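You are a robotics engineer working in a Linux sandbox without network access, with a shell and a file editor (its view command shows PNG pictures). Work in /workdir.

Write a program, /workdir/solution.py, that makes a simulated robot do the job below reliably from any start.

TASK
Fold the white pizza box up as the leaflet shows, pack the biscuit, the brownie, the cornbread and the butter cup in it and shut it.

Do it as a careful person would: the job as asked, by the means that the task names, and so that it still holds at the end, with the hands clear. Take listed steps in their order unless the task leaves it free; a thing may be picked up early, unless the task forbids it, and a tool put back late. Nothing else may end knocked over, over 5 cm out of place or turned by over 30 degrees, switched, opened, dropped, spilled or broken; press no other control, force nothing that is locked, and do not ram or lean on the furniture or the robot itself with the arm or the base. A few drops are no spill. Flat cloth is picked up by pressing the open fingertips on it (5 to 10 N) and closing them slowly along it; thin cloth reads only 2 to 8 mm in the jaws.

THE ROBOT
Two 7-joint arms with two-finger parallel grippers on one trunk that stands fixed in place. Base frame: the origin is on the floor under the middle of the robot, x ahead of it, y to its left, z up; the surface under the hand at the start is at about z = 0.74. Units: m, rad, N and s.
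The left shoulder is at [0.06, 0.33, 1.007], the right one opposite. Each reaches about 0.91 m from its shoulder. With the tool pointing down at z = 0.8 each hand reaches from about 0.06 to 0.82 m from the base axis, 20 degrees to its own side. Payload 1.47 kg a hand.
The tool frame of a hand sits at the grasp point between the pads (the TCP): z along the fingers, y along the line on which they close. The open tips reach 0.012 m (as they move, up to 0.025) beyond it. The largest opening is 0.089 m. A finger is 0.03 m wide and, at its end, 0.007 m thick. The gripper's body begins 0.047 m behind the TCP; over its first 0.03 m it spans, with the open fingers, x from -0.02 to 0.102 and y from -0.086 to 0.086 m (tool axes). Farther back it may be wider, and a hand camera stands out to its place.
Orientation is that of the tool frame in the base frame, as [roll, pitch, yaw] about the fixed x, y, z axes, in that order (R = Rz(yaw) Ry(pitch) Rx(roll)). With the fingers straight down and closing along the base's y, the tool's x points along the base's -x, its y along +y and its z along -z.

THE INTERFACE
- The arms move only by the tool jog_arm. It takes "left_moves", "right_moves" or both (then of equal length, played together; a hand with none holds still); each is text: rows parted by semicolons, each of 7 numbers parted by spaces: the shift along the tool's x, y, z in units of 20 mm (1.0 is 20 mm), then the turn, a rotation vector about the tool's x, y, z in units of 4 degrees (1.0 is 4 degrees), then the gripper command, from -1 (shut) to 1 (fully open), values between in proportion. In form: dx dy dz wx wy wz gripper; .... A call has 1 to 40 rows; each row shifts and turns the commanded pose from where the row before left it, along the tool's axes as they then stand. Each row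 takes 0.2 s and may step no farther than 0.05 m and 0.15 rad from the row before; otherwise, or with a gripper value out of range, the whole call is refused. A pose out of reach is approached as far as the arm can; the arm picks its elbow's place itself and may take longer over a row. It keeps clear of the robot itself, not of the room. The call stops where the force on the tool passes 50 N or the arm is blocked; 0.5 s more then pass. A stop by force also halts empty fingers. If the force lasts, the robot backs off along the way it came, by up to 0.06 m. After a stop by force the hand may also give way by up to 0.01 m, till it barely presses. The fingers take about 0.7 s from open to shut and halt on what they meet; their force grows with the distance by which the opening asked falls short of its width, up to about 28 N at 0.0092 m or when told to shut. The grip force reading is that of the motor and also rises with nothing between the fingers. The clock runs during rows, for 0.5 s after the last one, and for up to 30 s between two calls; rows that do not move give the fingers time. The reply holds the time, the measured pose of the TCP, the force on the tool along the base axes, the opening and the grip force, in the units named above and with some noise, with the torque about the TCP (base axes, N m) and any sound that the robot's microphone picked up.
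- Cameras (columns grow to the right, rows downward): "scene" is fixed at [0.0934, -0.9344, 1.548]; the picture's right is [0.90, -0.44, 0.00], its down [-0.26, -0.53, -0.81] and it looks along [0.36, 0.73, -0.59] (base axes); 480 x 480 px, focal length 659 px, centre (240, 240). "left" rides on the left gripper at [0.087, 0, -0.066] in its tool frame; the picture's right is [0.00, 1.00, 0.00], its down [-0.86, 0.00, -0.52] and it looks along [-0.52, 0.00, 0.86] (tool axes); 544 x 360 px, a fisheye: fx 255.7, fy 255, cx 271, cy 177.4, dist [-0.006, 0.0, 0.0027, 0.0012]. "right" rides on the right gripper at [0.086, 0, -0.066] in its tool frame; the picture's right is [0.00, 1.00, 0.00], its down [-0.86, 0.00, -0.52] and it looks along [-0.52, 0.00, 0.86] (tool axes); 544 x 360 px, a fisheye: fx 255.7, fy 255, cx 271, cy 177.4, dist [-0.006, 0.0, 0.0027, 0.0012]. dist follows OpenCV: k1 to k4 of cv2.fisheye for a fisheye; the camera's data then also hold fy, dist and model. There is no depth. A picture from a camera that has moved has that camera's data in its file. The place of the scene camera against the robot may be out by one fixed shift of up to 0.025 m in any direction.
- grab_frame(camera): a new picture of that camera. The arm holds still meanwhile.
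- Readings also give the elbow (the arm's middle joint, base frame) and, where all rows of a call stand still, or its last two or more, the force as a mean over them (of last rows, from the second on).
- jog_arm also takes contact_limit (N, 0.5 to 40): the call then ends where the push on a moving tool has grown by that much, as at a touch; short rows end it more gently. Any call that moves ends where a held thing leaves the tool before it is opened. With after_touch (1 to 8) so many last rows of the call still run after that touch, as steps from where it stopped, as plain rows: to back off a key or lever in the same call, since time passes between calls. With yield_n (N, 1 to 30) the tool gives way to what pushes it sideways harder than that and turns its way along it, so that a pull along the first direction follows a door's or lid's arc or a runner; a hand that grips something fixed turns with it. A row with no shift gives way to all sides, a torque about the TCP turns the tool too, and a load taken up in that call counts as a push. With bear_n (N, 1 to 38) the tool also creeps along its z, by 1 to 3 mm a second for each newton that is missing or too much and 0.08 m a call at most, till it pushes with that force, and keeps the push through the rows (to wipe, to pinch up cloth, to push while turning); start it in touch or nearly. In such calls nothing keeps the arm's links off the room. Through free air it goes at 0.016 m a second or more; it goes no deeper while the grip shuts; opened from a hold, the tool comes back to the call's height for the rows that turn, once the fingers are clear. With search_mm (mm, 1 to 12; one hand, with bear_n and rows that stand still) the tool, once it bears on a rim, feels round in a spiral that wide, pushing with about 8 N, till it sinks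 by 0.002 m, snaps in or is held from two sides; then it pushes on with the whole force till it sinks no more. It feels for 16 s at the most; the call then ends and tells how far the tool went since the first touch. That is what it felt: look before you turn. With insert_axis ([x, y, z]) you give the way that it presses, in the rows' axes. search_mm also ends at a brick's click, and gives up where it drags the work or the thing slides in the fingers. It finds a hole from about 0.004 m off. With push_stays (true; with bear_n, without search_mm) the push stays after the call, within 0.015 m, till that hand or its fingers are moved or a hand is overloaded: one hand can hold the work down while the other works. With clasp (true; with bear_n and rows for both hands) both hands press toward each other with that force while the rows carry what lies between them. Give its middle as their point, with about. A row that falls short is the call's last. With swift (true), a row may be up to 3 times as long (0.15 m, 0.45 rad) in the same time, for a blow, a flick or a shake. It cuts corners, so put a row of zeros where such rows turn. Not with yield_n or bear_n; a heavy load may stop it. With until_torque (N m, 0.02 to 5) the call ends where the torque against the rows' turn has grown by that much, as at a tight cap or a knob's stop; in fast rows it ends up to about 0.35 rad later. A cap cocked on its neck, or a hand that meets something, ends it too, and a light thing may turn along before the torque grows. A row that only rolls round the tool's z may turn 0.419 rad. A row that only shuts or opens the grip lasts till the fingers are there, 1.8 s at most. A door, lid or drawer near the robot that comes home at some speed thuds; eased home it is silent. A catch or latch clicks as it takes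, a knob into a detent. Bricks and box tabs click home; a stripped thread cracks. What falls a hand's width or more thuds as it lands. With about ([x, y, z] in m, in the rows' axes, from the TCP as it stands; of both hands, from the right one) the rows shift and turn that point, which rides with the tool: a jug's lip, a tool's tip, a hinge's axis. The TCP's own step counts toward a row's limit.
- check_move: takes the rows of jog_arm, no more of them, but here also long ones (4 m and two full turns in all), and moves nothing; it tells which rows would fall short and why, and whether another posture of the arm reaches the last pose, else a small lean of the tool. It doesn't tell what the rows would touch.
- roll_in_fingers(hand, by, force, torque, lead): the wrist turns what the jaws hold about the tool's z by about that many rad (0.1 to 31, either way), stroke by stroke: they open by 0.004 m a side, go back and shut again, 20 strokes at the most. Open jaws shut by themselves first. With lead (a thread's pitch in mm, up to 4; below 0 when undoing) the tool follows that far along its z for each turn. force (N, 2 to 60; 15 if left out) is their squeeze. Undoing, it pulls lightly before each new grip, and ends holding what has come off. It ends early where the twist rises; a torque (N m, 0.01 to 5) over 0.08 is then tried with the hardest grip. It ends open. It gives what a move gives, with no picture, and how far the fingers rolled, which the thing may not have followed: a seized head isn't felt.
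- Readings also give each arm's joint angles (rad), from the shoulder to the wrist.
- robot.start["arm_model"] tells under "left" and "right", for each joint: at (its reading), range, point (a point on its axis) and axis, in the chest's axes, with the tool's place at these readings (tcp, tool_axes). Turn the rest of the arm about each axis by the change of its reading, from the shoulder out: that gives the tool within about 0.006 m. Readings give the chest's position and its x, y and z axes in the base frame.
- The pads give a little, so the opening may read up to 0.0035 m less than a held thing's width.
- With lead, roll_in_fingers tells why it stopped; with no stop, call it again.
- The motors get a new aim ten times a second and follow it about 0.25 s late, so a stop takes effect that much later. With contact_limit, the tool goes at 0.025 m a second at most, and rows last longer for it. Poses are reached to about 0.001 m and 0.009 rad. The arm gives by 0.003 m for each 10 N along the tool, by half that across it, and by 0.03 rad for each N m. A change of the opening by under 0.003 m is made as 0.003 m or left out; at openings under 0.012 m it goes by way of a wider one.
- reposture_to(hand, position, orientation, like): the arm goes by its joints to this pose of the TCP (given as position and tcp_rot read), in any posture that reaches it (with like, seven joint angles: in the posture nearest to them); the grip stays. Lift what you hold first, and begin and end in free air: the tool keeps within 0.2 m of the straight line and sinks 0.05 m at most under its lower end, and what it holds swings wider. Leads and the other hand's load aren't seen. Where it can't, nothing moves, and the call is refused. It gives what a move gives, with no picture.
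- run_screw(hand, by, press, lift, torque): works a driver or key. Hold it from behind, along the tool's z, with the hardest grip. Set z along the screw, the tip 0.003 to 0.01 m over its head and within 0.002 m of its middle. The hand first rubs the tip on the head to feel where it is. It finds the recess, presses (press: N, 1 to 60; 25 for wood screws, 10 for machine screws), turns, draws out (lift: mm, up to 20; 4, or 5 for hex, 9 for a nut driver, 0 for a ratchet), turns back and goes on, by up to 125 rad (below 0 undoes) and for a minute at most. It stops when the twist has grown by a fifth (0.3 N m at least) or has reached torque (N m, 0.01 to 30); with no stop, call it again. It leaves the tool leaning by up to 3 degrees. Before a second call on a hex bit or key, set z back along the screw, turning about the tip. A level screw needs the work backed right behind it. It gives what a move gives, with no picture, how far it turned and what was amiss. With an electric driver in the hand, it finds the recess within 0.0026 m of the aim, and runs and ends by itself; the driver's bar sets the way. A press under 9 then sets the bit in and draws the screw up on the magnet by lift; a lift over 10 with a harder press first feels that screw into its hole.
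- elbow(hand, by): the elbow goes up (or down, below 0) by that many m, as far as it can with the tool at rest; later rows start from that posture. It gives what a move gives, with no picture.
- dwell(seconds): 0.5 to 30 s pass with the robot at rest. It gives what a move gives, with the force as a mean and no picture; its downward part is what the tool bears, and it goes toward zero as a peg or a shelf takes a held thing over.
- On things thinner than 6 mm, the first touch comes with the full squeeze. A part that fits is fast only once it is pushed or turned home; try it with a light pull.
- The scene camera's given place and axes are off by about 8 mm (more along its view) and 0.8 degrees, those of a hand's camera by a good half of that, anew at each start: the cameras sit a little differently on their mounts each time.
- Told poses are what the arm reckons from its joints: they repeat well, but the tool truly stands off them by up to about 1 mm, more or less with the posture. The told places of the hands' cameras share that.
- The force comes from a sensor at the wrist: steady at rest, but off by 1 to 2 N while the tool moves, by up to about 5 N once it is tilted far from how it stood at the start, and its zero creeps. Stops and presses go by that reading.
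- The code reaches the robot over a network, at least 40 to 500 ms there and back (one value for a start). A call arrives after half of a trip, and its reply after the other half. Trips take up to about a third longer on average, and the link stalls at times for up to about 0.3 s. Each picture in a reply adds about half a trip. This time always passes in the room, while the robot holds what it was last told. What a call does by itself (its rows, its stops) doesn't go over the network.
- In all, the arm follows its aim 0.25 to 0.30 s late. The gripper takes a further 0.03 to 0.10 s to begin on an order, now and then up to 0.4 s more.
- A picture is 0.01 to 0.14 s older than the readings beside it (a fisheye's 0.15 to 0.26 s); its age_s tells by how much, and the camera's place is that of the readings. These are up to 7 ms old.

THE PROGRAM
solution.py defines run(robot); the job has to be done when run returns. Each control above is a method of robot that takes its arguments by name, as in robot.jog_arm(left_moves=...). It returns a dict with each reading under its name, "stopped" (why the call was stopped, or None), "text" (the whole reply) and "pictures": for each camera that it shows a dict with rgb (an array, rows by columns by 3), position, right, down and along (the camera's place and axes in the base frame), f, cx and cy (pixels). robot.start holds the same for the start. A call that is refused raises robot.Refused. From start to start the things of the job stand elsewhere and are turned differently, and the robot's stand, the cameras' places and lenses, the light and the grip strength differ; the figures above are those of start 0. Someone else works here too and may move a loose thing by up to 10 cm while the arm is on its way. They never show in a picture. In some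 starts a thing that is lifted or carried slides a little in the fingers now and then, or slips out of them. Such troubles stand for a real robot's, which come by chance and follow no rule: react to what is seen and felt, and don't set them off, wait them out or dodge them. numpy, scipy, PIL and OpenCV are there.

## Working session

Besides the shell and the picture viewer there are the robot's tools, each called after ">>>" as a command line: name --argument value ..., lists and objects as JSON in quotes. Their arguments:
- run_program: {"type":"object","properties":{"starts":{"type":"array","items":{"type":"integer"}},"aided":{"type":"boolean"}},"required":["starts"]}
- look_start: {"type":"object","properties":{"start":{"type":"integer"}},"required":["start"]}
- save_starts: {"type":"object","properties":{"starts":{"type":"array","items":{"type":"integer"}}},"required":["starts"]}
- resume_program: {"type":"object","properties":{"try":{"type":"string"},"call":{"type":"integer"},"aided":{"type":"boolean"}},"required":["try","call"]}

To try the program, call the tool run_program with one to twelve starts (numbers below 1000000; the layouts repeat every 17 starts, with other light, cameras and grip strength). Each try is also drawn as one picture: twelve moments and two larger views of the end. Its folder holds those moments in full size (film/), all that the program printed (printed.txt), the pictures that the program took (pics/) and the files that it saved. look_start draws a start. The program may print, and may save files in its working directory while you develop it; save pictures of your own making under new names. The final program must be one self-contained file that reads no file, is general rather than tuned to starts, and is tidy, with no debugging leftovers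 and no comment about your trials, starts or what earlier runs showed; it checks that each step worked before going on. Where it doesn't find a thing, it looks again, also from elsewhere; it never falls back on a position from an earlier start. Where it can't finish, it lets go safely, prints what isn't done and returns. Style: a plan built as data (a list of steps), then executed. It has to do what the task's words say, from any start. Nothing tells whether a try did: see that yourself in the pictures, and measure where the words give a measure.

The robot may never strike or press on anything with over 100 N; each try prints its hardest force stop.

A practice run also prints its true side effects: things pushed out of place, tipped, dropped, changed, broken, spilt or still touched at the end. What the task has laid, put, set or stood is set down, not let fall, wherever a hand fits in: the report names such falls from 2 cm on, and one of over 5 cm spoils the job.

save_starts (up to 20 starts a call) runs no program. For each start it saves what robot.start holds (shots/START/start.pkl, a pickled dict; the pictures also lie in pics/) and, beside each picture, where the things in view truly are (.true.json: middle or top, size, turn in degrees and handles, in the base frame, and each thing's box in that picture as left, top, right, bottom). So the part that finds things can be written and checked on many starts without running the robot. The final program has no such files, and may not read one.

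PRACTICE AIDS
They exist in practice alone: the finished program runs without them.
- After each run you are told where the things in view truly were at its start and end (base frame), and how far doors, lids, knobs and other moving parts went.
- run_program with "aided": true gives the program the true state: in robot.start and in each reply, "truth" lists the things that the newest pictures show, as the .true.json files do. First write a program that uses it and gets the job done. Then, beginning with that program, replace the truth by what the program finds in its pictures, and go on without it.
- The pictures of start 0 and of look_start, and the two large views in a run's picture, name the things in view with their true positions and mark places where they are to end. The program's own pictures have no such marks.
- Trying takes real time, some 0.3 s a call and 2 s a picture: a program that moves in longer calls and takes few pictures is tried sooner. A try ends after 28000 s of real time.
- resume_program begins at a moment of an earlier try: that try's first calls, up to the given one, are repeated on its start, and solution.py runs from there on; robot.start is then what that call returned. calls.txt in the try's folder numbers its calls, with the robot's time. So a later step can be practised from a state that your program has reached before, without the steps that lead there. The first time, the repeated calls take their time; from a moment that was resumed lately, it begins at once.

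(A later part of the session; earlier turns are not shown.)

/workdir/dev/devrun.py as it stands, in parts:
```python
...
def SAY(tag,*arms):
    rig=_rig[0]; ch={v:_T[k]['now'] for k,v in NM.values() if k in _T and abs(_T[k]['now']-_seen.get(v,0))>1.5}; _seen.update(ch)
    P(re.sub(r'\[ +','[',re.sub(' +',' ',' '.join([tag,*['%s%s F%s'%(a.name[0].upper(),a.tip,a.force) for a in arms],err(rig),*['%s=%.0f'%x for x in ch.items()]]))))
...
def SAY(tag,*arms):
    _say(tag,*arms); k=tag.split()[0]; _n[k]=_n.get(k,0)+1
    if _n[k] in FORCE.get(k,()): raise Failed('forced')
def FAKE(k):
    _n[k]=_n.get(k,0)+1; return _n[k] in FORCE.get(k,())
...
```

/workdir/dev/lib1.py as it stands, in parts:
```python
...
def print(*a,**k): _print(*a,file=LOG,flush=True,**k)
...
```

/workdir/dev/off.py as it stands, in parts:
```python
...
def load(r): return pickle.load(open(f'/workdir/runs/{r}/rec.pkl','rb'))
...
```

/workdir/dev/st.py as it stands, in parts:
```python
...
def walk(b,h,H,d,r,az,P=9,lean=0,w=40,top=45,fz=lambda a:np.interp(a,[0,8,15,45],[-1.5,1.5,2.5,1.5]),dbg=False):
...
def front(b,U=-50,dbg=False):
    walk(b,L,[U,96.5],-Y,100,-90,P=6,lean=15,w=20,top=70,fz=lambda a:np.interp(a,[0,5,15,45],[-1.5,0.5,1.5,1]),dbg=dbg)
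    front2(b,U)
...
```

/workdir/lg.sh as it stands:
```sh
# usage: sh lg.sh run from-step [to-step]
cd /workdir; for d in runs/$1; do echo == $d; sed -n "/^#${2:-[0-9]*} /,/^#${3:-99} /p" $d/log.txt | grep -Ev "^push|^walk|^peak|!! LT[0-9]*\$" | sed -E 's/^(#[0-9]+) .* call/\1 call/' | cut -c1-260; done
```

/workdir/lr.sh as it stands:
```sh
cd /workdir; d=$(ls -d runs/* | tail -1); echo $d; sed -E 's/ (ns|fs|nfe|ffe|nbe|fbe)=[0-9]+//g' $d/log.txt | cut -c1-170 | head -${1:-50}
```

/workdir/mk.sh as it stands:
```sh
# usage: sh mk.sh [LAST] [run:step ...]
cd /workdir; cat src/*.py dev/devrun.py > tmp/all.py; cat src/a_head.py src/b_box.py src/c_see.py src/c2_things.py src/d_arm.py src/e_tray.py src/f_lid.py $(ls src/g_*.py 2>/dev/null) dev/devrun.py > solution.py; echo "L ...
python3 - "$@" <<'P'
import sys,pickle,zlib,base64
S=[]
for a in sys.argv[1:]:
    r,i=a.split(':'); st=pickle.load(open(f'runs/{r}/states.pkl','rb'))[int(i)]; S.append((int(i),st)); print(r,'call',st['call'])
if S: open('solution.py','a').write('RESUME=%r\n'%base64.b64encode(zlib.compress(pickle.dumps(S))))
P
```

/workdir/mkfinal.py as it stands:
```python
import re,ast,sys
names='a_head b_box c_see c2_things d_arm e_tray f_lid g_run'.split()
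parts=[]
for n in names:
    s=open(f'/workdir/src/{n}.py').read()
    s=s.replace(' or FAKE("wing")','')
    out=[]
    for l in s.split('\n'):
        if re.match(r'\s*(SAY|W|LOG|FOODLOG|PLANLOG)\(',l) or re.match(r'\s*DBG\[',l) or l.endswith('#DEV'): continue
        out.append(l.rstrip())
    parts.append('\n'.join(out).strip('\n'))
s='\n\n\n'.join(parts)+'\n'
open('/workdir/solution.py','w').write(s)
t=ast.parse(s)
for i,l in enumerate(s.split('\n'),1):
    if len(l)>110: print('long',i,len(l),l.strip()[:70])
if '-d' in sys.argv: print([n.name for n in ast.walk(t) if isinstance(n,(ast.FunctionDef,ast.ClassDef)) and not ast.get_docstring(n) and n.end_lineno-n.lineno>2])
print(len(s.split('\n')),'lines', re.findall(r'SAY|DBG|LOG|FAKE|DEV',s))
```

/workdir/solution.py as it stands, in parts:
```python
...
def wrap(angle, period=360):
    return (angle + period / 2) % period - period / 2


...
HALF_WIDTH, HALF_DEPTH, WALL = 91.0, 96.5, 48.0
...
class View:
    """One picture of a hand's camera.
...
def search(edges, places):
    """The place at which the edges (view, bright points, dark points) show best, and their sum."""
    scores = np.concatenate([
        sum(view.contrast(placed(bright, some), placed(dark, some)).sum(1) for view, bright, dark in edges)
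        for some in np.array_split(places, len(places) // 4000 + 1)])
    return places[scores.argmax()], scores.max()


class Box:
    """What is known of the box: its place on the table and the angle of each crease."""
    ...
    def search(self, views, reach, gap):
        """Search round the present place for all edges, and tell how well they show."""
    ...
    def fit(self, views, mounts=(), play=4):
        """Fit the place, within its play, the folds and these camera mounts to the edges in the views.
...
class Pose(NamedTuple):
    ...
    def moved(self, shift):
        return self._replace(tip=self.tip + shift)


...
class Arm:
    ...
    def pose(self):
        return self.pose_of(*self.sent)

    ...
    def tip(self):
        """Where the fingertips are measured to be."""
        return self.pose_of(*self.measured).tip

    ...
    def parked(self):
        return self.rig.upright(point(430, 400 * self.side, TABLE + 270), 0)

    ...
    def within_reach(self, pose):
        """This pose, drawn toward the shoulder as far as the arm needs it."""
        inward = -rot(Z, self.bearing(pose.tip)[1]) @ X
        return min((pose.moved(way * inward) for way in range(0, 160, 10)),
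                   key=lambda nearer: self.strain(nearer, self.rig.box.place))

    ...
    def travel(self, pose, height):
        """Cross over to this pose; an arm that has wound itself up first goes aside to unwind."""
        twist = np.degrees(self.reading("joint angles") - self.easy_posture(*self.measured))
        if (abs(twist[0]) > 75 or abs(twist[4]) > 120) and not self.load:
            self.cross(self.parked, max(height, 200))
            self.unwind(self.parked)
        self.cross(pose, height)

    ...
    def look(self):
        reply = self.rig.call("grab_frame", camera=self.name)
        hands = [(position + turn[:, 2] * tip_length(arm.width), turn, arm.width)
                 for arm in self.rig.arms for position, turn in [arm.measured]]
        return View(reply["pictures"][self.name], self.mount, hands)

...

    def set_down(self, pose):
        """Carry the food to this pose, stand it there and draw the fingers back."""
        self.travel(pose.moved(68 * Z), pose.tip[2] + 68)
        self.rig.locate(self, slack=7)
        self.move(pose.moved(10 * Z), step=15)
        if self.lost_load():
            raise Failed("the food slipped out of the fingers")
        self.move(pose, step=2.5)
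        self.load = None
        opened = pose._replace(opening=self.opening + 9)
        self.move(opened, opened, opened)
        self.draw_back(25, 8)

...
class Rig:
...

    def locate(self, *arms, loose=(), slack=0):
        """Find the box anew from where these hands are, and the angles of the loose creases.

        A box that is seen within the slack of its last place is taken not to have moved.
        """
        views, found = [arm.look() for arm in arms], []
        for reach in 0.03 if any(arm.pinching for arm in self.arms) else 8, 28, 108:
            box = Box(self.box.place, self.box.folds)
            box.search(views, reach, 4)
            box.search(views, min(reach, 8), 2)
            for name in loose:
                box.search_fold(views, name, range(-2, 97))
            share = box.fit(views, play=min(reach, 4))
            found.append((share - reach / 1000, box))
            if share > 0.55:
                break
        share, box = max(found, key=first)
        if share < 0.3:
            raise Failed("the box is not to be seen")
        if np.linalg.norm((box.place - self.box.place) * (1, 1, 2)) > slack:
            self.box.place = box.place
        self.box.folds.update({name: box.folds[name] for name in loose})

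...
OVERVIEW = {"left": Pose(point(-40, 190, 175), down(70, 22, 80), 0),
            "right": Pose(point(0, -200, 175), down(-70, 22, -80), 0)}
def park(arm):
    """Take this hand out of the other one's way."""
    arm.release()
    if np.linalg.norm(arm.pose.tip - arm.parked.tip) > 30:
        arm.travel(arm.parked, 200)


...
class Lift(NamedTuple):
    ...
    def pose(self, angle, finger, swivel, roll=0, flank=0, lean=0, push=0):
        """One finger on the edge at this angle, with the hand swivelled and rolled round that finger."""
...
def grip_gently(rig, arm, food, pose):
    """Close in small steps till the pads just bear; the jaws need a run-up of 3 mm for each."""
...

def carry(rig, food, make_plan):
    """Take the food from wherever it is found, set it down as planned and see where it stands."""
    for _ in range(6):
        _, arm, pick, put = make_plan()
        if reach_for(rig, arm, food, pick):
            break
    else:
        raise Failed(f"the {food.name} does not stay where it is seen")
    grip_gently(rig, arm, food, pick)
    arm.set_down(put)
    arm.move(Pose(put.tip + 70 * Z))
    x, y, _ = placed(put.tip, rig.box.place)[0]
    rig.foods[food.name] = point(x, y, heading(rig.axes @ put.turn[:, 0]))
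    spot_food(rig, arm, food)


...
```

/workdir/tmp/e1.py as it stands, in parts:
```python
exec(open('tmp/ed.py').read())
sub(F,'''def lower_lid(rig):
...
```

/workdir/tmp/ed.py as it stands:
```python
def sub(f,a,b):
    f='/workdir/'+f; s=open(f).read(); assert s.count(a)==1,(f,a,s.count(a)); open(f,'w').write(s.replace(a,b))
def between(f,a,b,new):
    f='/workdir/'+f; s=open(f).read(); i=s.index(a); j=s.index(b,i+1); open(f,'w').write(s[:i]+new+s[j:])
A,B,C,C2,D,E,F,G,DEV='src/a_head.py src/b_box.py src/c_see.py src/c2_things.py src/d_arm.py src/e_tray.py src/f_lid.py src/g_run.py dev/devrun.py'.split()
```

View /workdir/tmp/mont_074.png

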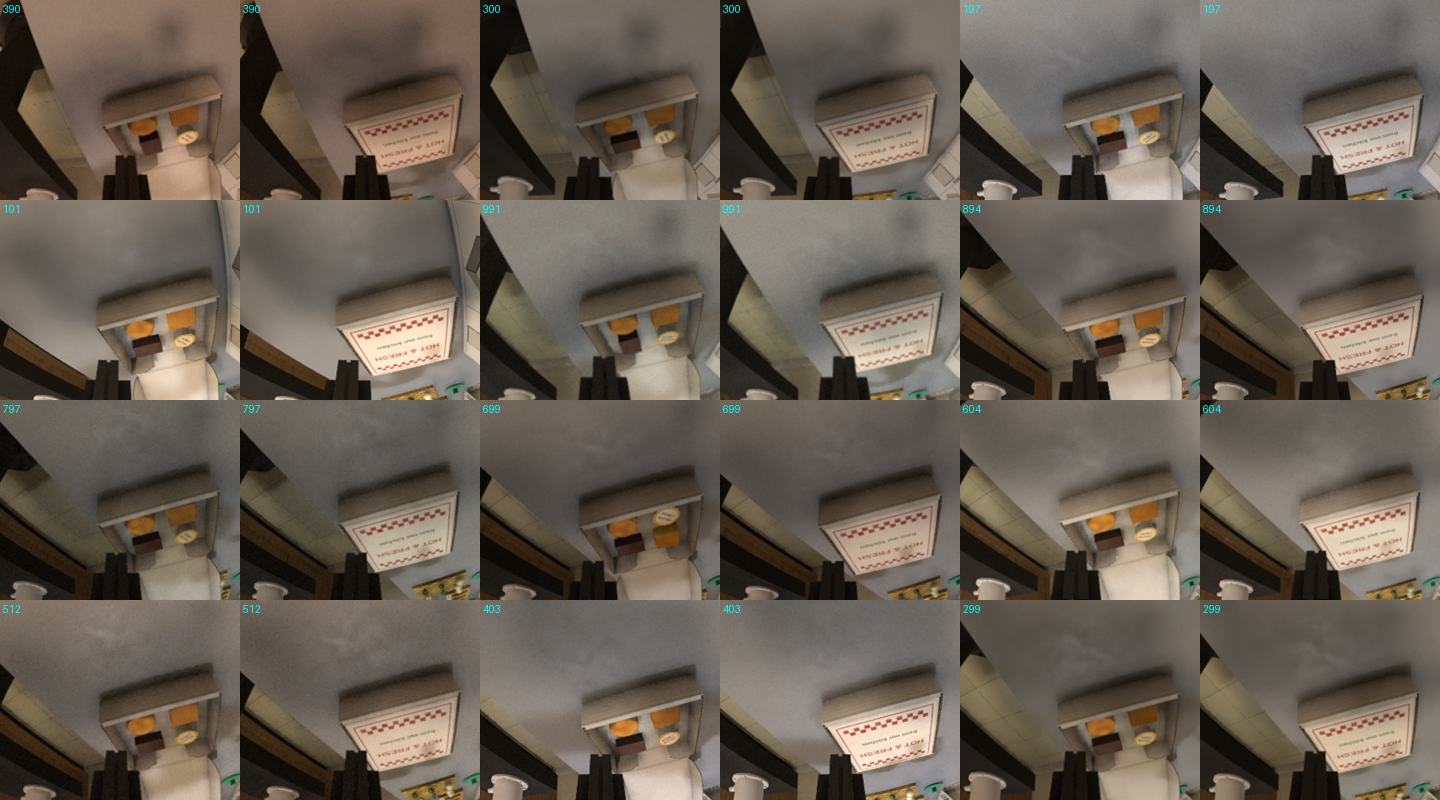

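```bash
cd /workdir && cmp solution.py tmp/final_v3.py && echo same; sh lg.sh 071_start29 17 21 | cut -c1-150; ls runs/074_start11300/pics | grep png | tail -32 | tr '\n' ' '
```

```text
same
== runs/071_start29
#17 call 314 t=750 -2,51,-32,98 -6,14,1,2
carry right cost 2 [64.8 265.4 4. ] [-39. 36. 6.8] lean 0 e[1.1 0.5 0.3]
  food [-1.1 -1.1 -2.2] 0.5 (array([ 65.3, 264.8,  12. ]), 0)
  food [-2.1 -0.9 -3.3] 0.4 (array([ 65.3, 264.8,  12. ]), 0)
  food [-2.1 -1.2 -4.4] 0.4 (array([ 65.3, 264.8,  12. ]), 0)
grip 52.3 53.3 2.3 R[64.7 265.2 3.1] F[0.4 -0.2 -1. ] e[1.1 0.5 0.3]
 loc 0.70 1 lid~1 e[1.1 0.5 0.3] lid=-1
held True 2.0 e[1.1 0.5 0.3]
  food [-0.4 -2.   4.7] 0.2 (array([-39.2,  36.6,  15. ]), 0)
#18 call 338 t=796 -23,10,4,-14 -0,43,8,-35
carry right cost 5 [118.2 211.1 4. ] [-39. -41. 6.8] lean 0 e[1.1 0.5 0.3]
  food [ 0.  -0.1  0.3] 0.6 (array([118.9, 210.1,  11. ]), 0)
  food [0.4 0.2 0.5] 0.4 (array([118.9, 210.1,  11. ]), 0)
  food [0.2 1.9 0.8] 0.6 (array([118.9, 210.1,  11. ]), 0)
grip 39.4 39.2 2.0 R[119.3 211. 3.4] F[0.5 0.1 -0.5] e[1.1 0.5 0.3]
 loc 0.59 1 lid~1 e[1.1 0.5 0.3]
held True 1.5 e[1.1 0.5 0.3]
  food [-1.  -0.3 -0.7] 0.3 (array([-40.8, -40.4,  14. ]), 0)
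#19 call 355 t=823 -23,10,4,-14 -4,34,9,-3
carry right cost 15 [234.5 142.4 4. ] [39. 36. 6.8] lean 0 e[1.1 0.5 0.3]
  food [ 0.6  1.1 -0.1] 0.4 (array([236.2, 140.3,  12. ]), 0)
  food [ 1.1  1.2 -0.7] 0.4 (array([236.2, 140.3,  12. ]), 0)
  food [ 1.1  1.8 -0.7] 0.4 (array([236.2, 140.3,  12. ]), 0)
grip 51.2 51.4 1.5 R[235.3 142.1 3.3] F[0.7 0.1 -1.1] e[1.1 0.5 0.3]
 loc 0.64 1 lid~1 e[1.1 0.5 0.3]
held True 1.1 e[1.1 0.5 0.3]
  food [ 0.3  0.7 -0. ] 0.4 (array([37.3, 36.3, 15. ]), 0)
#20 call 374 t=853 -23,10,4,-14 -1,40,-10,21
carry left cost 16 [332.6 114.1 4. ] [39. -41. 6.8] lean 0 e[1.1 0.5 0.3]
  food [-0.9  0.2  1.9] 0.1 (array([334.1, 113. ,  10. ]), 0)
  food [-1.2  0.5 -2.7] 0.1 (array([334.1, 113. ,  10. ]), 0)
  food [-1.4  0.6  2.3] 0.1 (array([334.1, 113. ,  10. ]), 0)
grip 46.5 47.7 2.3 L[333.4 114.3 2.8] F[-0.9 0.7 -1. ] e[1.1 0.5 0.3]
 loc 0.31 3 e[16.1 0.2 0.5]
held True 2.5 e[16.1 0.2 0.5]
  food [-0.9  2.6 -4.7] 0.4 (array([ 39.8, -43.2,  13. ]), 0)
#21 call 394 t=893 20,37,-25,2 -21,9,3,-14
281_right.png 283_right.png 285_right.png 294_right.png 300_right.png 302_right.png 304_right.png 306_right.png 311_right.png 318_right.png 320_right.png 322_right.png 324_right.png 332_right.png 339_right.png 342_left.png 344_left.png 346_left.png 353_left.png 355_left.png 367_left.png 370_left.png 372_left.png 376_left.png 382_left.png 385_right.png 387_left.png 395_right.png 418_left.png 419_right.png 433_left.png 434_right.png 
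```

```bash
cd /workdir && python3 - <<'P'
from PIL import Image
d='runs/074_start11300/pics/'
im=Image.new('RGB',(544*3,360))
for i,n in enumerate(('353_left','355_left','376_left')): im.paste(Image.open(d+n+'.png'),(544*i,0))
im.save('tmp/v.png')
P
for d in runs/05[456]* runs/06[137]* runs/071*; do [ -f $d/log.txt ] && awk -v d=${d#runs/} '/^#/{s=$1} /^ loc/ && s~/^#(17|18|19|20)$/{m=$0; sub(/.*e\[/,"",m); sub(/\].*/,"",m); if($2<0.56) printf "%s %s %s [%s]\n",d,s,$2,m}' $d/log.txt; done
```

```text
054_start0 #18 0.54 [-1.1 -0. -0.4]
054_start0 #20 0.55 [2.8 0.2 -0.5]
055_start25 #18 0.38 [-0.3 -1.4 0.4]
055_start37 #20 0.46 [-0.5 -0.1 0. ]
056_start24 #20 0.55 [0.6 0.4 0.2]
056_start26 #19 0.45 [1.3 0. -0. ]
056_start29 #18 0.52 [-0.5 -0.4 0.4]
056_start29 #19 0.55 [-0.5 -0.4 0.4]
056_start30 #19 0.55 [0.7 0.5 0.4]
056_start31 #18 0.55 [0.6 0.4 -0.2]
056_start31 #19 0.51 [0.6 0.4 -0.2]
056_start31 #20 0.46 [0.6 0.4 -0.2]
056_start32 #19 0.55 [1.2 -0.2 0.7]
056_start33 #19 0.40 [1.3 0.8 0.5]
067_start3012 #19 0.48 [0.6 -0.4 -0.3]
067_start3012 #20 0.37 [0.6 -0.4 -0.3]
071_start29 #20 0.31 [16.1 0.2 0.5]
071_start3012 #19 0.46 [0.7 -1.3 0. ]
071_start3012 #20 0.44 [0.7 -1.3 0. ]
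```

View /workdir/tmp/v.png

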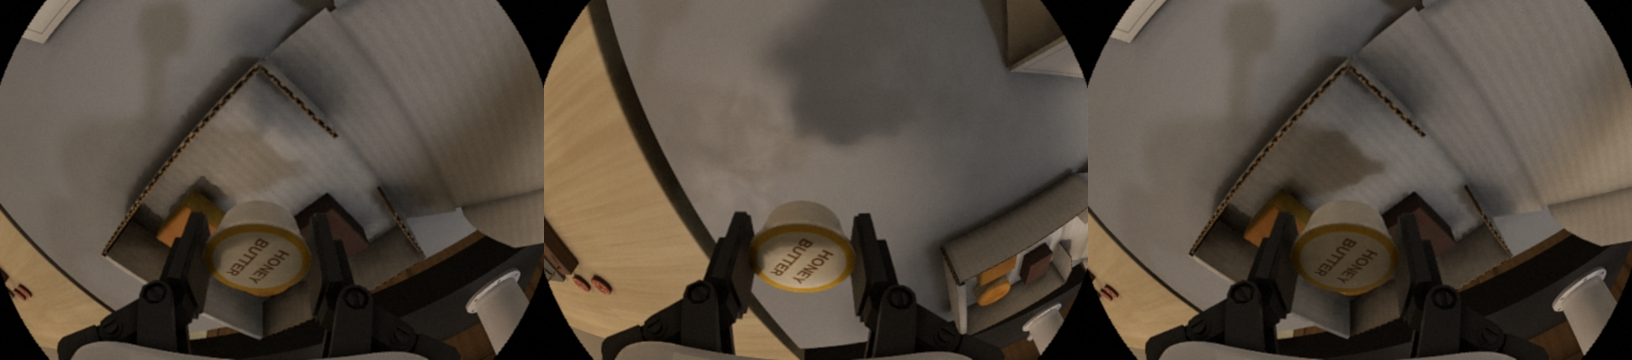

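```bash
cd /workdir/tmp && cat > ../dev/evalpack.py <<'P'
import pickle,glob,numpy as np,sys,os
S={}; exec(open('/workdir/solution.py').read(),S); globals().update({k:v for k,v in S.items() if k[:2]!='__'})
np.set_printoptions(precision=1,suppress=True)
def fits(V,place,folds,tp):
    o=[]
    for reach in 8,28,108:
        b=Box(place,folds); b.search(V,reach,4); b.search(V,8,2); s=b.fit(V,play=4); o.append('%.2f/%.0f'%(s,np.linalg.norm((b.place-tp)*(1,1,2))))
    b=Box(place,folds); s=b.fit(V,play=4); o.insert(0,'%.2f/%.0f'%(s,np.linalg.norm((b.place-tp)*(1,1,2))))
    return ' '.join(o)
for d,steps in eval(sys.argv[1]):
    if not os.path.exists(f'/workdir/runs/{d}/rec.pkl'): print('no',d); continue
    for r in pickle.load(open(f'/workdir/runs/{d}/rec.pkl','rb')):
        if r['step'] in steps and 'food' not in r:
            V=[View(p,m,h) for p,m,h in zip(r['pics'],r['mounts'],r['hands'])]
            print(d,r['step'],fits(V,r['place'],r['folds'],r['place']),'|',fits(V,r['place']+(18,-12,2),r['folds'],r['place']),'|',fits(V,r['place']+(-50,40,-5),r['folds'],r['place']),flush=True)
P
(python3 ../dev/evalpack.py "[('071_start29',(18,19,20)),('071_start3012',(19,20)),('067_start3012',(19,20))]" > e1.txt &  python3 ../dev/evalpack.py "[('055_start25',(18,)),('056_start33',(19,)),('056_start31',(19,20)),('056_start26',(19,)),('055_start37',(20,))]" > e2.txt; wait); cat e1.txt e2.txt
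```

```text
071_start29 18 0.60/1 0.60/1 0.60/1 0.60/1 | 0.08/28 0.08/27 0.60/1 0.60/1 | 0.11/63 0.14/77 0.20/34 0.60/1
071_start29 19 0.64/1 0.65/1 0.65/1 0.65/1 | 0.23/19 0.34/12 0.65/1 0.65/1 | 0.04/64 0.10/75 0.09/76 0.65/1
071_start29 20 0.51/2 0.32/15 0.27/20 0.09/104 | 0.09/23 0.27/22 0.24/44 0.19/58 | 0.15/63 0.19/56 0.22/28 0.18/143
071_start3012 19 0.48/1 0.47/1 0.25/8 0.17/41 | 0.10/24 0.20/18 0.34/2 0.23/22 | 0.06/64 0.06/64 0.12/88 0.27/8
071_start3012 20 0.49/1 0.45/4 0.45/4 0.45/4 | 0.27/8 0.11/20 0.45/4 0.45/4 | 0.11/64 0.08/76 0.09/94 0.11/142
067_start3012 19 0.48/1 0.48/1 0.48/1 0.12/59 | 0.11/24 0.22/19 0.20/42 0.20/42 | 0.06/62 0.04/63 0.11/73 0.20/30
067_start3012 20 0.49/0 0.38/2 0.38/2 0.38/2 | 0.13/21 0.14/29 0.38/2 0.38/2 | 0.08/63 0.09/65 0.12/84 0.11/147
055_start25 18 0.39/4 0.39/4 0.39/4 0.39/4 | 0.07/26 0.12/34 0.39/4 0.39/4 | 0.07/67 0.09/56 0.10/72 0.56/3
056_start33 19 0.62/1 0.41/5 0.41/5 0.41/5 | 0.08/22 0.41/5 0.41/5 0.41/5 | 0.12/65 0.07/48 0.08/65 0.18/43
056_start31 19 0.51/0 0.52/0 0.20/9 0.20/9 | 0.06/25 0.31/8 0.51/0 0.51/0 | 0.05/63 0.10/49 0.14/46 0.31/8
056_start31 20 0.65/1 0.47/4 0.47/4 0.47/4 | 0.27/18 0.26/18 0.47/4 0.47/4 | 0.05/66 0.06/64 0.17/54 0.47/4
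056_start26 19 0.49/1 0.46/2 0.46/2 0.46/2 | 0.09/23 0.47/4 0.49/2 0.49/2 | 0.08/73 0.11/68 0.02/85 0.46/2
055_start37 20 0.60/1 0.47/4 0.46/4 0.20/82 | 0.35/5 0.30/5 0.61/1 0.61/1 | 0.12/64 0.12/64 0.15/90 0.09/169
```

```bash
cd /workdir/tmp && cat > ../dev/evalzero.py <<'P'
import pickle,glob,numpy as np,sys,os
S={}; exec(open('/workdir/solution.py').read(),S); globals().update({k:v for k,v in S.items() if k[:2]!='__'})
np.set_printoptions(precision=1,suppress=True); A=[]
for d in sorted(sum([glob.glob('/workdir/runs/'+g) for g in sys.argv[1:]],[])):
    if not os.path.exists(d+'/rec.pkl'): continue
    for r in pickle.load(open(d+'/rec.pkl','rb')):
        t=r['truth'].get('white pizza box')
        if r['step'] in (0,14,15,16) or 'food' in r or not t: continue
        tp=np.array([t['centre'][0]*1000,t['centre'][1]*1000,wrap(t['yaw']-180)])
        V=[View(p,m,h) for p,m,h in zip(r['pics'],r['mounts'],r['hands'])]; o=[]
        for reach in 0,8:
            b=Box(r['place'],r['folds']); b.search(V,reach,4); b.search(V,reach,2); s=b.fit(V,play=4); o+=[s,np.linalg.norm((b.place-tp)*(1,1,2))]
        new=o[1] if o[0]>o[2]-.008 else o[3]; A.append((o[3],new))
        if abs(new-o[3])>1 or new>4: print(d[-14:],r['step'],'zero %.2f/%.1f eight %.2f/%.1f'%tuple(o),flush=True)
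A=np.array(A); print(len(A),'mean',A.mean(0).round(2).tolist(),'max',A.max(0))
P
(timeout 550 python3 ../dev/evalzero.py "071*" "067*" "055*" > e1.txt &  timeout 550 python3 ../dev/evalzero.py "056*" > e2.txt; wait); cat e1.txt e2.txt
```

```text
ns/055_start25 18 zero 0.39/5.1 eight 0.39/5.1
ns/055_start37 20 zero 0.60/1.2 eight 0.47/4.3
ns/071_start29 20 zero 0.51/0.7 eight 0.32/16.2
/071_start3012 20 zero 0.49/1.2 eight 0.45/3.1
237 mean [1.4, 1.31] max [16.2  5.1]
ns/056_start18 20 zero 0.78/2.8 eight 0.61/5.6
ns/056_start23 10 zero 0.61/9.8 eight 0.59/1.3
ns/056_start26 21 zero 0.92/4.6 eight 0.92/4.7
ns/056_start27 10 zero 0.66/0.7 eight 0.54/2.3
ns/056_start31 20 zero 0.65/1.9 eight 0.47/3.8
ns/056_start33 19 zero 0.62/1.0 eight 0.41/4.4
234 mean [1.56, 1.54] max [5.6 9.8]
```

```bash
cd /workdir && python3 - <<'P'
exec(open('tmp/ed.py').read())
sub(D,'''        self.travel(pose.moved(68 * Z), pose.tip[2] + 68)
        self.rig.locate(self, slack=7)
''','''        self.hover(pose)
''')
sub(D,'''    def set_down(self, pose):''','''    def hover(self, pose):
        """Carry the food to over this pose, higher than the box's walls."""
        above = pose.moved(68 * Z)
        if np.linalg.norm(above.tip - self.pose.tip) > 3:
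            self.travel(above, above.tip[2])

    def set_down(self, pose):''')
between(D,'    def locate(self, *arms, loose=(), slack=0):','        views, found = [arm.look()','''    def locate(self, *arms, loose=()):
        """Find the box anew from where these hands are, and the angles of the loose creases."""
''')
sub(D,'''        if np.linalg.norm((box.place - self.box.place) * (1, 1, 2)) > slack:
            self.box.place = box.place
''','''        self.box.place = box.place
''')
sub(F,'''def carry(rig, food, make_plan):''','''def check_tray(rig, arm, put):
    """Look from over the tray whether it still stands there; if not, find it from higher up."""
    if FAKE("tray"): rig.box.place = rig.box.place + (25, 20, 3) #DEV
    arm.hover(put)
    box = Box(rig.box.place, rig.box.folds)
    share = box.fit([arm.look()])
    SAY(f"tray {share:.2f} {box.place - rig.box.place}")
    if share < 0.35 or np.linalg.norm((box.place - rig.box.place) * (1, 1, 2)) > 7:
        arm.travel(arm.within_reach(OVERVIEW[arm.name]._replace(opening=None)), 100)
        rig.locate(arm)


def carry(rig, food, make_plan):''')
sub(F,'''    grip_gently(rig, arm, food, pick)
''','''    grip_gently(rig, arm, food, pick)
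    if abs(put.tip[:2]).max() < HALF_WIDTH:
        check_tray(rig, arm, put)
''')
P
grep -n "slack" src/*.py; sh mk.sh 21 071_start29:17; echo "FORCE={'tray':(1,3,4)}" >> solution.py
```

```text
071_start29 call 314
```

>>> resume_program --try "071_start29" --call 314 --aided true

```text
start 29: the program ran to its end; ended at 1053 s after 157 calls; force stops 0; side effects: none; picture: runs/075_start29/film.png
truly, at the start (base frame, m): white pizza box middle [0.442, -0.111, 0.741], turned 172.0 degrees; biscuit middle [0.334, 0.171, 0.752], turned 3.0 degrees; white pizza box inside top [0.442, -0.113, 0.743], turned 172.0 degrees; brownie middle [0.406, 0.145, 0.751], turned -83.0 degrees; cornbread middle [0.542, 0.133, 0.752], turned -110.0 degrees; butter cup middle [0.642, 0.151, 0.75], turned 132.0 degrees; white pizza box back wall middle [0.427, -0.231, 0.741], turned to -0.0 degrees (shut 90.0, open 0.0); white pizza box right back ear middle [0.312, -0.215, 0.741], turned to 0.0 degrees (shut 90.0, open 0.0); white pizza box right side middle [0.328, -0.096, 0.741], turned to 0.0 degrees (shut 90.0, open 0.0); white pizza box left back ear middle [0.541, -0.246, 0.741], turned to 0.0 degrees (shut 90.0, open 0.0); white pizza box left side middle [0.557, -0.126, 0.741], turned to 0.0 degrees (shut 90.0, open 0.0); white pizza box lid middle [0.411, -0.346, 0.741], turned to 0.0 degrees (shut 90.0, open 0.0); white pizza box front wall middle [0.458, 0.008, 0.741], turned to -0.0 degrees (shut 90.0, open 0.0); white pizza box right lid wing middle [0.306, -0.335, 0.741], turned to 0.0 degrees (shut 90.0, open 0.0); white pizza box left lid wing middle [0.516, -0.363, 0.741], turned to 0.0 degrees (shut 90.0, open 0.0); white pizza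 box wall top middle [0.462, 0.036, 0.741], turned to -0.0 degrees (shut 90.0, open 0.0)
truly, at the end (base frame, m): white pizza box middle [0.391, -0.095, 0.741], turned -154.0 degrees; biscuit middle [0.339, -0.078, 0.755], turned 10.0 degrees; white pizza box inside top [0.392, -0.096, 0.743], turned -154.0 degrees; brownie middle [0.373, -0.147, 0.754], turned -154.0 degrees; cornbread middle [0.409, -0.044, 0.755], turned -154.0 degrees; butter cup middle [0.443, -0.115, 0.753], turned 84.0 degrees; white pizza box left back ear middle [0.491, -0.152, 0.766], turned to 86.2 degrees (shut 90.0, open 0.0); white pizza box left side middle [0.474, -0.055, 0.766], turned to 88.8 degrees (shut 90.0, open 0.0); white pizza box back wall middle [0.441, -0.2, 0.755], turned to 35.2 degrees (shut 90.0, open 0.0); white pizza box right back ear middle [0.373, -0.207, 0.765], turned to 89.4 degrees (shut 90.0, open 0.0); white pizza box wall top middle [0.351, -0.011, 0.79], turned to 82.3 degrees (shut 90.0, open 0.0); white pizza box inner wall middle [0.352, -0.014, 0.767], turned to 96.7 degrees (shut 90.0, open 0.0); white pizza box left front ear middle [0.407, 0.017, 0.766], turned to 89.6 degrees (shut 90.0, open 0.0); white pizza box right side middle [0.309, -0.134, 0.766], turned to 90.0 degrees (shut 90.0, open 0.0); white pizza box front wall middle [0.349, -0.008, 0.766], turned to 89.5 degrees (shut 90.0, open 0.0); white pizza box lid flap middle [0.515, -0.353, 0.892], turned to 57.3 degrees (shut 90.0, open 0.0)
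truly, parts that move: white pizza box back wall turns from 90 (shut) to 0 (open) degrees: -0 at the start, -0 to 38 on the way, 35.2 at the end; white pizza box right back ear turns from 90 (shut) to 0 (open) degrees: 0 at the start, 0 to 89.7 on the way, 89.4 at the end; white pizza box right side turns from 90 (shut) to 0 (open) degrees: 0 at the start, 0 to 90.1 on the way, 90 at the end; white pizza box left back ear turns from 90 (shut) to 0 (open) degrees: 0 at the start, 0 to 86.6 on the way, 86.2 at the end; white pizza box left side turns from 90 (shut) to 0 (open) degrees: 0 at the start, 0 to 88.9 on the way, 88.8 at the end; white pizza box lid turns from 90 (shut) to 0 (open) degrees: 0 at the start, -2.7 to 0.8 on the way, -0.9 at the end; white pizza box front wall turns from 90 (shut) to 0 (open) degrees: -0 at the start, -0 to 89.8 on the way, 89.5 at the end; white pizza box right lid wing turns from 90 (shut) to 0 (open) degrees: 0 at the start, 0 to 56.9 on the way, 56.7 at the end
Could not pack the biscuit: the box is not to be seen.
Could not pack the biscuit: forced.
```

```bash
cd /workdir && sh lr.sh 70 | grep -v "^grip"; python3 mkfinal.py; cp solution.py tmp/final_v4.py
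```

```text
runs/075_start29
#17 pack the biscuit call 314 t=750 -2,51,-32,98 -6,14,1,2
carry right cost 2 [64.8 265.4 4. ] [-39. 36. 6.8] lean 0 e[1.1 0.5 0.3] fw=90 wt=82 iw=98 bw=35 fl=57
  food [-1.6 -1.2 -2.6] 0.5 (array([ 65.3, 264.8,  12. ]), 0)
  food [-1.9 -1.  -2.4] 0.4 (array([ 65.3, 264.8,  12. ]), 0)
  food [-2.3 -1.3 -4.2] 0.4 (array([ 65.3, 264.8,  12. ]), 0)
tray 0.16 [6.1 -2.4 -2.4] e[-30.4 -5.1 -2.7]
 loc 0.18 3 lid~1 e[-30.4 -5.1 -2.7] nw=57 fwg=56
FAIL the box is not to be seen [('pack', 1625), ('carry', 1601), ('check_tray', 1587), ('locate', 885)]
at L[242.8 409.2 269.6] F[-1. 0.8 -0.8] R[-0.3 -199.1 175.2] F[0.6 0.5 -0.8] e[-30.4 -5.1 -2.7]
[array([-23., -20.,  10., 126.,   4.,  74., -14.]), array([-21.,  11.,  23., 110.,  14.,  74.,  38.])]
held True 2.3 e[-30.4 -5.1 -2.7]
#17 pack the biscuit call 348 t=822 -10,-1,0,-11 -10,-0,-0,-11
carry right cost 2 [44.9 255.4 4. ] [-39. 36. 6.8] lean 0 e[-30.4 -5.1 -2.7]
  food [-0.1 -0.1  3.6] 0.3 (array([ 64.5, 265.6,  12. ]), 0)
carry right cost 3 [64.3 265.5 4. ] [-39. 36. 6.8] lean 0 e[-30.4 -5.1 -2.7]
  food [-0.2  0.2  2.8] 0.4 (array([ 64.5, 265.6,  12. ]), 0)
  food [-1.   0.1  0.8] 0.7 (array([ 64.5, 265.6,  12. ]), 0)
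  food [-2.8 -0.1 -2.7] 0.6 (array([ 64.5, 265.6,  12. ]), 0)
tray 0.07 [-2.8 -5.2 0.8] e[-62.4 -7.4 -5.7]
FAIL forced [('pack', 1625), ('carry', 1601), ('check_tray', 1584), ('SAY', 1871)]
at L[231. 392.8 269.6] F[-0.7 0.8 -0.5] R[-39.9 35.9 73.3] F[0.3 0.1 -1.4] e[-62.4 -7.4 -5.7]
[array([-10., -20.,  -0., 126.,   0.,  74., -11.]), array([ -6.,   7.,  47., 135.,  -8.,  41., -30.])]
held True 2.1 e[-62.4 -7.4 -5.7]
#17 pack the biscuit call 379 t=878 -10,-1,-0,-10 -10,-1,-0,-10
carry right cost 3 [44.1 259.4 4. ] [-39. 36. 6.8] lean 0 e[-62.4 -7.4 -5.7]
  food [0.5 0.2 1. ] 0.3 (array([ 63.8, 265. ,  12. ]), 0)
carry left cost 1 [64.3 264.9 4. ] [-39. 36. 6.8] lean 0 e[-62.4 -7.4 -5.7]
  food [ 0.1  0.7 -2.5] 0.3 (array([ 63.8, 265. ,  12. ]), 0)
  food [-0.   0.8 -1.1] 0.4 (array([ 63.8, 265. ,  12. ]), 0)
  food [-1.4  0.7  1.7] 0.5 (array([ 63.8, 265. ,  12. ]), 0)
tray 0.08 [-4.3 -5.2 -0. ] e[-62.4 -7.4 -5.7]
 loc 0.52 3 lid~1 e[-0.2 -1.6 0.4]
held True 0.5 e[-0.2 -1.6 0.4]
  food [-1.5  0.9 -0.7] 0.3 (array([-39.7,  36.2,  15. ]), 0)
#18 pack the brownie call 404 t=937 21,36,-15,47 -9,-1,-0,-10
carry right cost 5 [116.4 209.4 4. ] [-39. -41. 6.8] lean 0 e[-0.2 -1.6 0.4]
  food [-0.3 -0.3 -0.2] 0.5 (array([117. , 208.4,  11. ]), 0)
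  food [-0.2  0.8  0.6] 0.4 (array([117. , 208.4,  11. ]), 0)
  food [0.1 1.8 0.7] 0.5 (array([117. , 208.4,  11. ]), 0)
tray 0.62 [-0.8 -3.7 -0.1] e[-0.2 -1.6 0.4]
held True 2.0 e[-0.2 -1.6 0.4]
  food [-0.8 -1.  -0.4] 0.4 (array([-38.9, -40.7,  14. ]), 0)
#19 pack the cornbread call 424 t=975 -8,-2,-1,-10 14,16,4,1
carry right cost 15 [232.8 141. 4. ] [39. 36. 6.8] lean 0 e[-0.2 -1.6 0.4]
  food [ 0.4  1.7 -0.2] 0.4 (array([234.5, 138.9,  12. ]), 0)
  food [ 0.7  1.4 -0.7] 0.4 (array([234.5, 138.9,  12. ]), 0)
  food [ 1.   2.5 -0.6] 0.5 (array([234.5, 138.9,  12. ]), 0)
tray 0.65 [0.9 -2.1 -0.1] e[-0.2 -1.6 0.4]
held True 2.0 e[-0.2 -1.6 0.4]
  food [ 0.3  1.5 -0.1] 0.4 (array([38.1, 36.7, 15. ]), 0)
#20 pack the butter cup call 447 t=1012 -8,-2,-1,-10 23,17,-3,16
carry left cost 16 [331. 113. 4.] [39. -41. 6.8] lean 0 e[-0.2 -1.6 0.4]
  food [-1.8  0.2  1.3] 0.1 (array([332.5, 111.9,  10. ]), 0)
  food [-1.5  0.4  3.3] 0.1 (array([332.5, 111.9,  10. ]), 0)
  food [-1.4  0.4  1.9] 0.1 (array([332.5, 111.9,  10. ]), 0)
tray 0.49 [0.5 -1.5 0.1] e[-0.2 -1.6 0.4]
held True 2.2 e[-0.2 -1.6 0.4]
  food [-1.1  1.6  6.3] 0.8 (array([ 38.1, -42.1,  13. ]), 0)
END e[-0.2 -1.6 0.4]
last e[-0.2 -1.6 0.4]
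1799 lines []
```

```bash
cd /workdir && python3 - <<'P'
exec(open('tmp/ed.py').read())
between(F,'def check_tray(rig, arm, put):','def carry(rig, food, make_plan):','''def check_tray(rig, arm, put):
    """Look from over the tray whether it still stands there; if not, find it from in front."""
    if FAKE("moved"): rig.box.place = rig.box.place + (25, 20, 3) #DEV
    arm.hover(put)
    box, left = Box(rig.box.place, rig.box.folds), rig.left
    share = box.fit([arm.look()])
    SAY(f"tray {share:.2f} {box.place - rig.box.place}")
    if share > 0.35 and np.linalg.norm((box.place - rig.box.place) * (1, 1, 2)) < 7:
        return
    if arm is not left:
        arm.travel(arm.parked._replace(opening=None), 230)
    left.travel(left.within_reach(OVERVIEW["left"]._replace(opening=None)), 100)
    rig.locate(left)
    if arm is not left:
        park(left)


''')
P
sh mk.sh 21 071_start29:17; echo "FORCE={'moved':(1,3,4)}" >> solution.py
```

```text
071_start29 call 314
```

>>> resume_program --try "071_start29" --call 314 --aided true

```text
start 29: the program ran to its end; ended at 942 s after 97 calls; force stops 0; side effects: none; picture: runs/076_start29/film.png
truly, at the start (base frame, m): white pizza box middle [0.442, -0.111, 0.741], turned 172.0 degrees; biscuit middle [0.334, 0.171, 0.752], turned 3.0 degrees; white pizza box inside top [0.442, -0.113, 0.743], turned 172.0 degrees; brownie middle [0.406, 0.145, 0.751], turned -83.0 degrees; cornbread middle [0.542, 0.133, 0.752], turned -110.0 degrees; butter cup middle [0.642, 0.151, 0.75], turned 132.0 degrees; white pizza box back wall middle [0.427, -0.231, 0.741], turned to -0.0 degrees (shut 90.0, open 0.0); white pizza box right back ear middle [0.312, -0.215, 0.741], turned to 0.0 degrees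 (shut 90.0, open 0.0); white pizza box right side middle [0.328, -0.096, 0.741], turned to 0.0 degrees (shut 90.0, open 0.0); white pizza box left back ear middle [0.541, -0.246, 0.741], turned to 0.0 degrees (shut 90.0, open 0.0); white pizza box left side middle [0.557, -0.126, 0.741], turned to 0.0 degrees (shut 90.0, open 0.0); white pizza box lid middle [0.411, -0.346, 0.741], turned to 0.0 degrees (shut 90.0, open 0.0); white pizza box front wall middle [0.458, 0.008, 0.741], turned to -0.0 degrees (shut 90.0, open 0.0); white pizza box right lid wing middle [0.306, -0.335, 0.741], turned to 0.0 degrees (shut 90.0, open 0.0); white pizza box left lid wing middle [0.516, -0.363, 0.741], turned to 0.0 degrees (shut 90.0, open 0.0); white pizza box wall top middle [0.462, 0.036, 0.741], turned to -0.0 degrees (shut 90.0, open 0.0)
truly, at the end (base frame, m): white pizza box middle [0.391, -0.095, 0.741], turned -154.0 degrees; biscuit middle [0.339, -0.079, 0.755], turned 43.0 degrees; white pizza box inside top [0.392, -0.096, 0.743], turned -154.0 degrees; brownie middle [0.374, -0.147, 0.754], turned -155.0 degrees; cornbread middle [0.41, -0.044, 0.755], turned -154.0 degrees; butter cup middle [0.444, -0.114, 0.753], turned 84.0 degrees; white pizza box left back ear middle [0.491, -0.152, 0.766], turned to 86.2 degrees (shut 90.0, open 0.0); white pizza box left side middle [0.474, -0.055, 0.766], turned to 88.8 degrees (shut 90.0, open 0.0); white pizza box back wall middle [0.441, -0.2, 0.755], turned to 35.2 degrees (shut 90.0, open 0.0); white pizza box right back ear middle [0.373, -0.207, 0.765], turned to 89.4 degrees (shut 90.0, open 0.0); white pizza box wall top middle [0.351, -0.011, 0.79], turned to 82.3 degrees (shut 90.0, open 0.0); white pizza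 box inner wall middle [0.352, -0.014, 0.767], turned to 96.7 degrees (shut 90.0, open 0.0); white pizza box left front ear middle [0.407, 0.017, 0.766], turned to 89.6 degrees (shut 90.0, open 0.0); white pizza box right side middle [0.309, -0.134, 0.766], turned to 90.0 degrees (shut 90.0, open 0.0); white pizza box front wall middle [0.349, -0.008, 0.766], turned to 89.5 degrees (shut 90.0, open 0.0); white pizza box lid flap middle [0.515, -0.353, 0.892], turned to 57.3 degrees (shut 90.0, open 0.0)
truly, parts that move: white pizza box back wall turns from 90 (shut) to 0 (open) degrees: -0 at the start, -0 to 35.2 on the way, 35.2 at the end; white pizza box right back ear turns from 90 (shut) to 0 (open) degrees: 0 at the start, 0 to 89.4 on the way, 89.4 at the end; white pizza box right side turns from 90 (shut) to 0 (open) degrees: 0 at the start, 0 to 90 on the way, 90 at the end; white pizza box left back ear turns from 90 (shut) to 0 (open) degrees: 0 at the start, 0 to 86.2 on the way, 86.2 at the end; white pizza box left side turns from 90 (shut) to 0 (open) degrees: 0 at the start, 0 to 88.8 on the way, 88.8 at the end; white pizza box lid turns from 90 (shut) to 0 (open) degrees: 0 at the start, -0.9 to 0 on the way, -0.9 at the end; white pizza box front wall turns from 90 (shut) to 0 (open) degrees: -0 at the start, -0 to 89.6 on the way, 89.5 at the end; white pizza box right lid wing turns from 90 (shut) to 0 (open) degrees: 0 at the start, 0 to 56.7 on the way, 56.7 at the end
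```

```bash
cd /workdir && sh lr.sh 70 | grep -E "^#|tray|loc|FAIL|EXC|END"; python3 mkfinal.py; cp solution.py tmp/final_v4.py; grep -n "open(\|pickle\|truth" solution.py; python3 - <<'P'
import ast,re
s=open('/workdir/solution.py').read(); t=ast.parse(s)
names=[n.name for n in ast.walk(t) if isinstance(n,(ast.FunctionDef,ast.ClassDef))]+[x.id for n in t.body if isinstance(n,ast.Assign) for tg in n.targets for x in ast.walk(tg) if isinstance(x,ast.Name)]
print('unused',[n for n in names if len(re.findall(r'\b'+n+r'\b',s))<2])
print([17*(2611+53*i)+l for i,l in enumerate([7,10,13,14,15,3,12,2,4,5,8,0])])
P
```

```text
#17 pack the biscuit call 314 t=750 -2,51,-32,98 -6,14,1,2
tray 0.24 [1. -5.4 -3. ] e[-30.4 -5.1 -2.7]
 loc 0.80 2 lid~1 e[-0.3 -1.3 0.3] nw=57 fwg=56
#18 pack the brownie call 343 t=812 -21,9,3,-14 -4,47,8,-35
tray 0.60 [-0.7 -3.2 -0.2] e[-0.3 -1.3 0.3]
#19 pack the cornbread call 360 t=840 -21,9,3,-14 -11,42,11,-4
tray 0.07 [-5.4 -0.3 -2.4] e[-31.9 -6.8 -2.7]
 loc 0.86 2 lid~1 e[-0.1 -1.7 0.4]
#20 pack the butter cup call 386 t=893 -19,7,3,-13 -5,45,-11,22
tray 0.18 [8.4 -6.6 -3.2] e[-31.7 -7.3 -2.6]
 loc 0.68 2 lid~1 e[-0. -2. 0.3]
END e[-0. -2. 0.3]
1804 lines []
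unused []
[44394, 45298, 46202, 47104, 48006, 48895, 49805, 50696, 51599, 52501, 53405, 54298]
```

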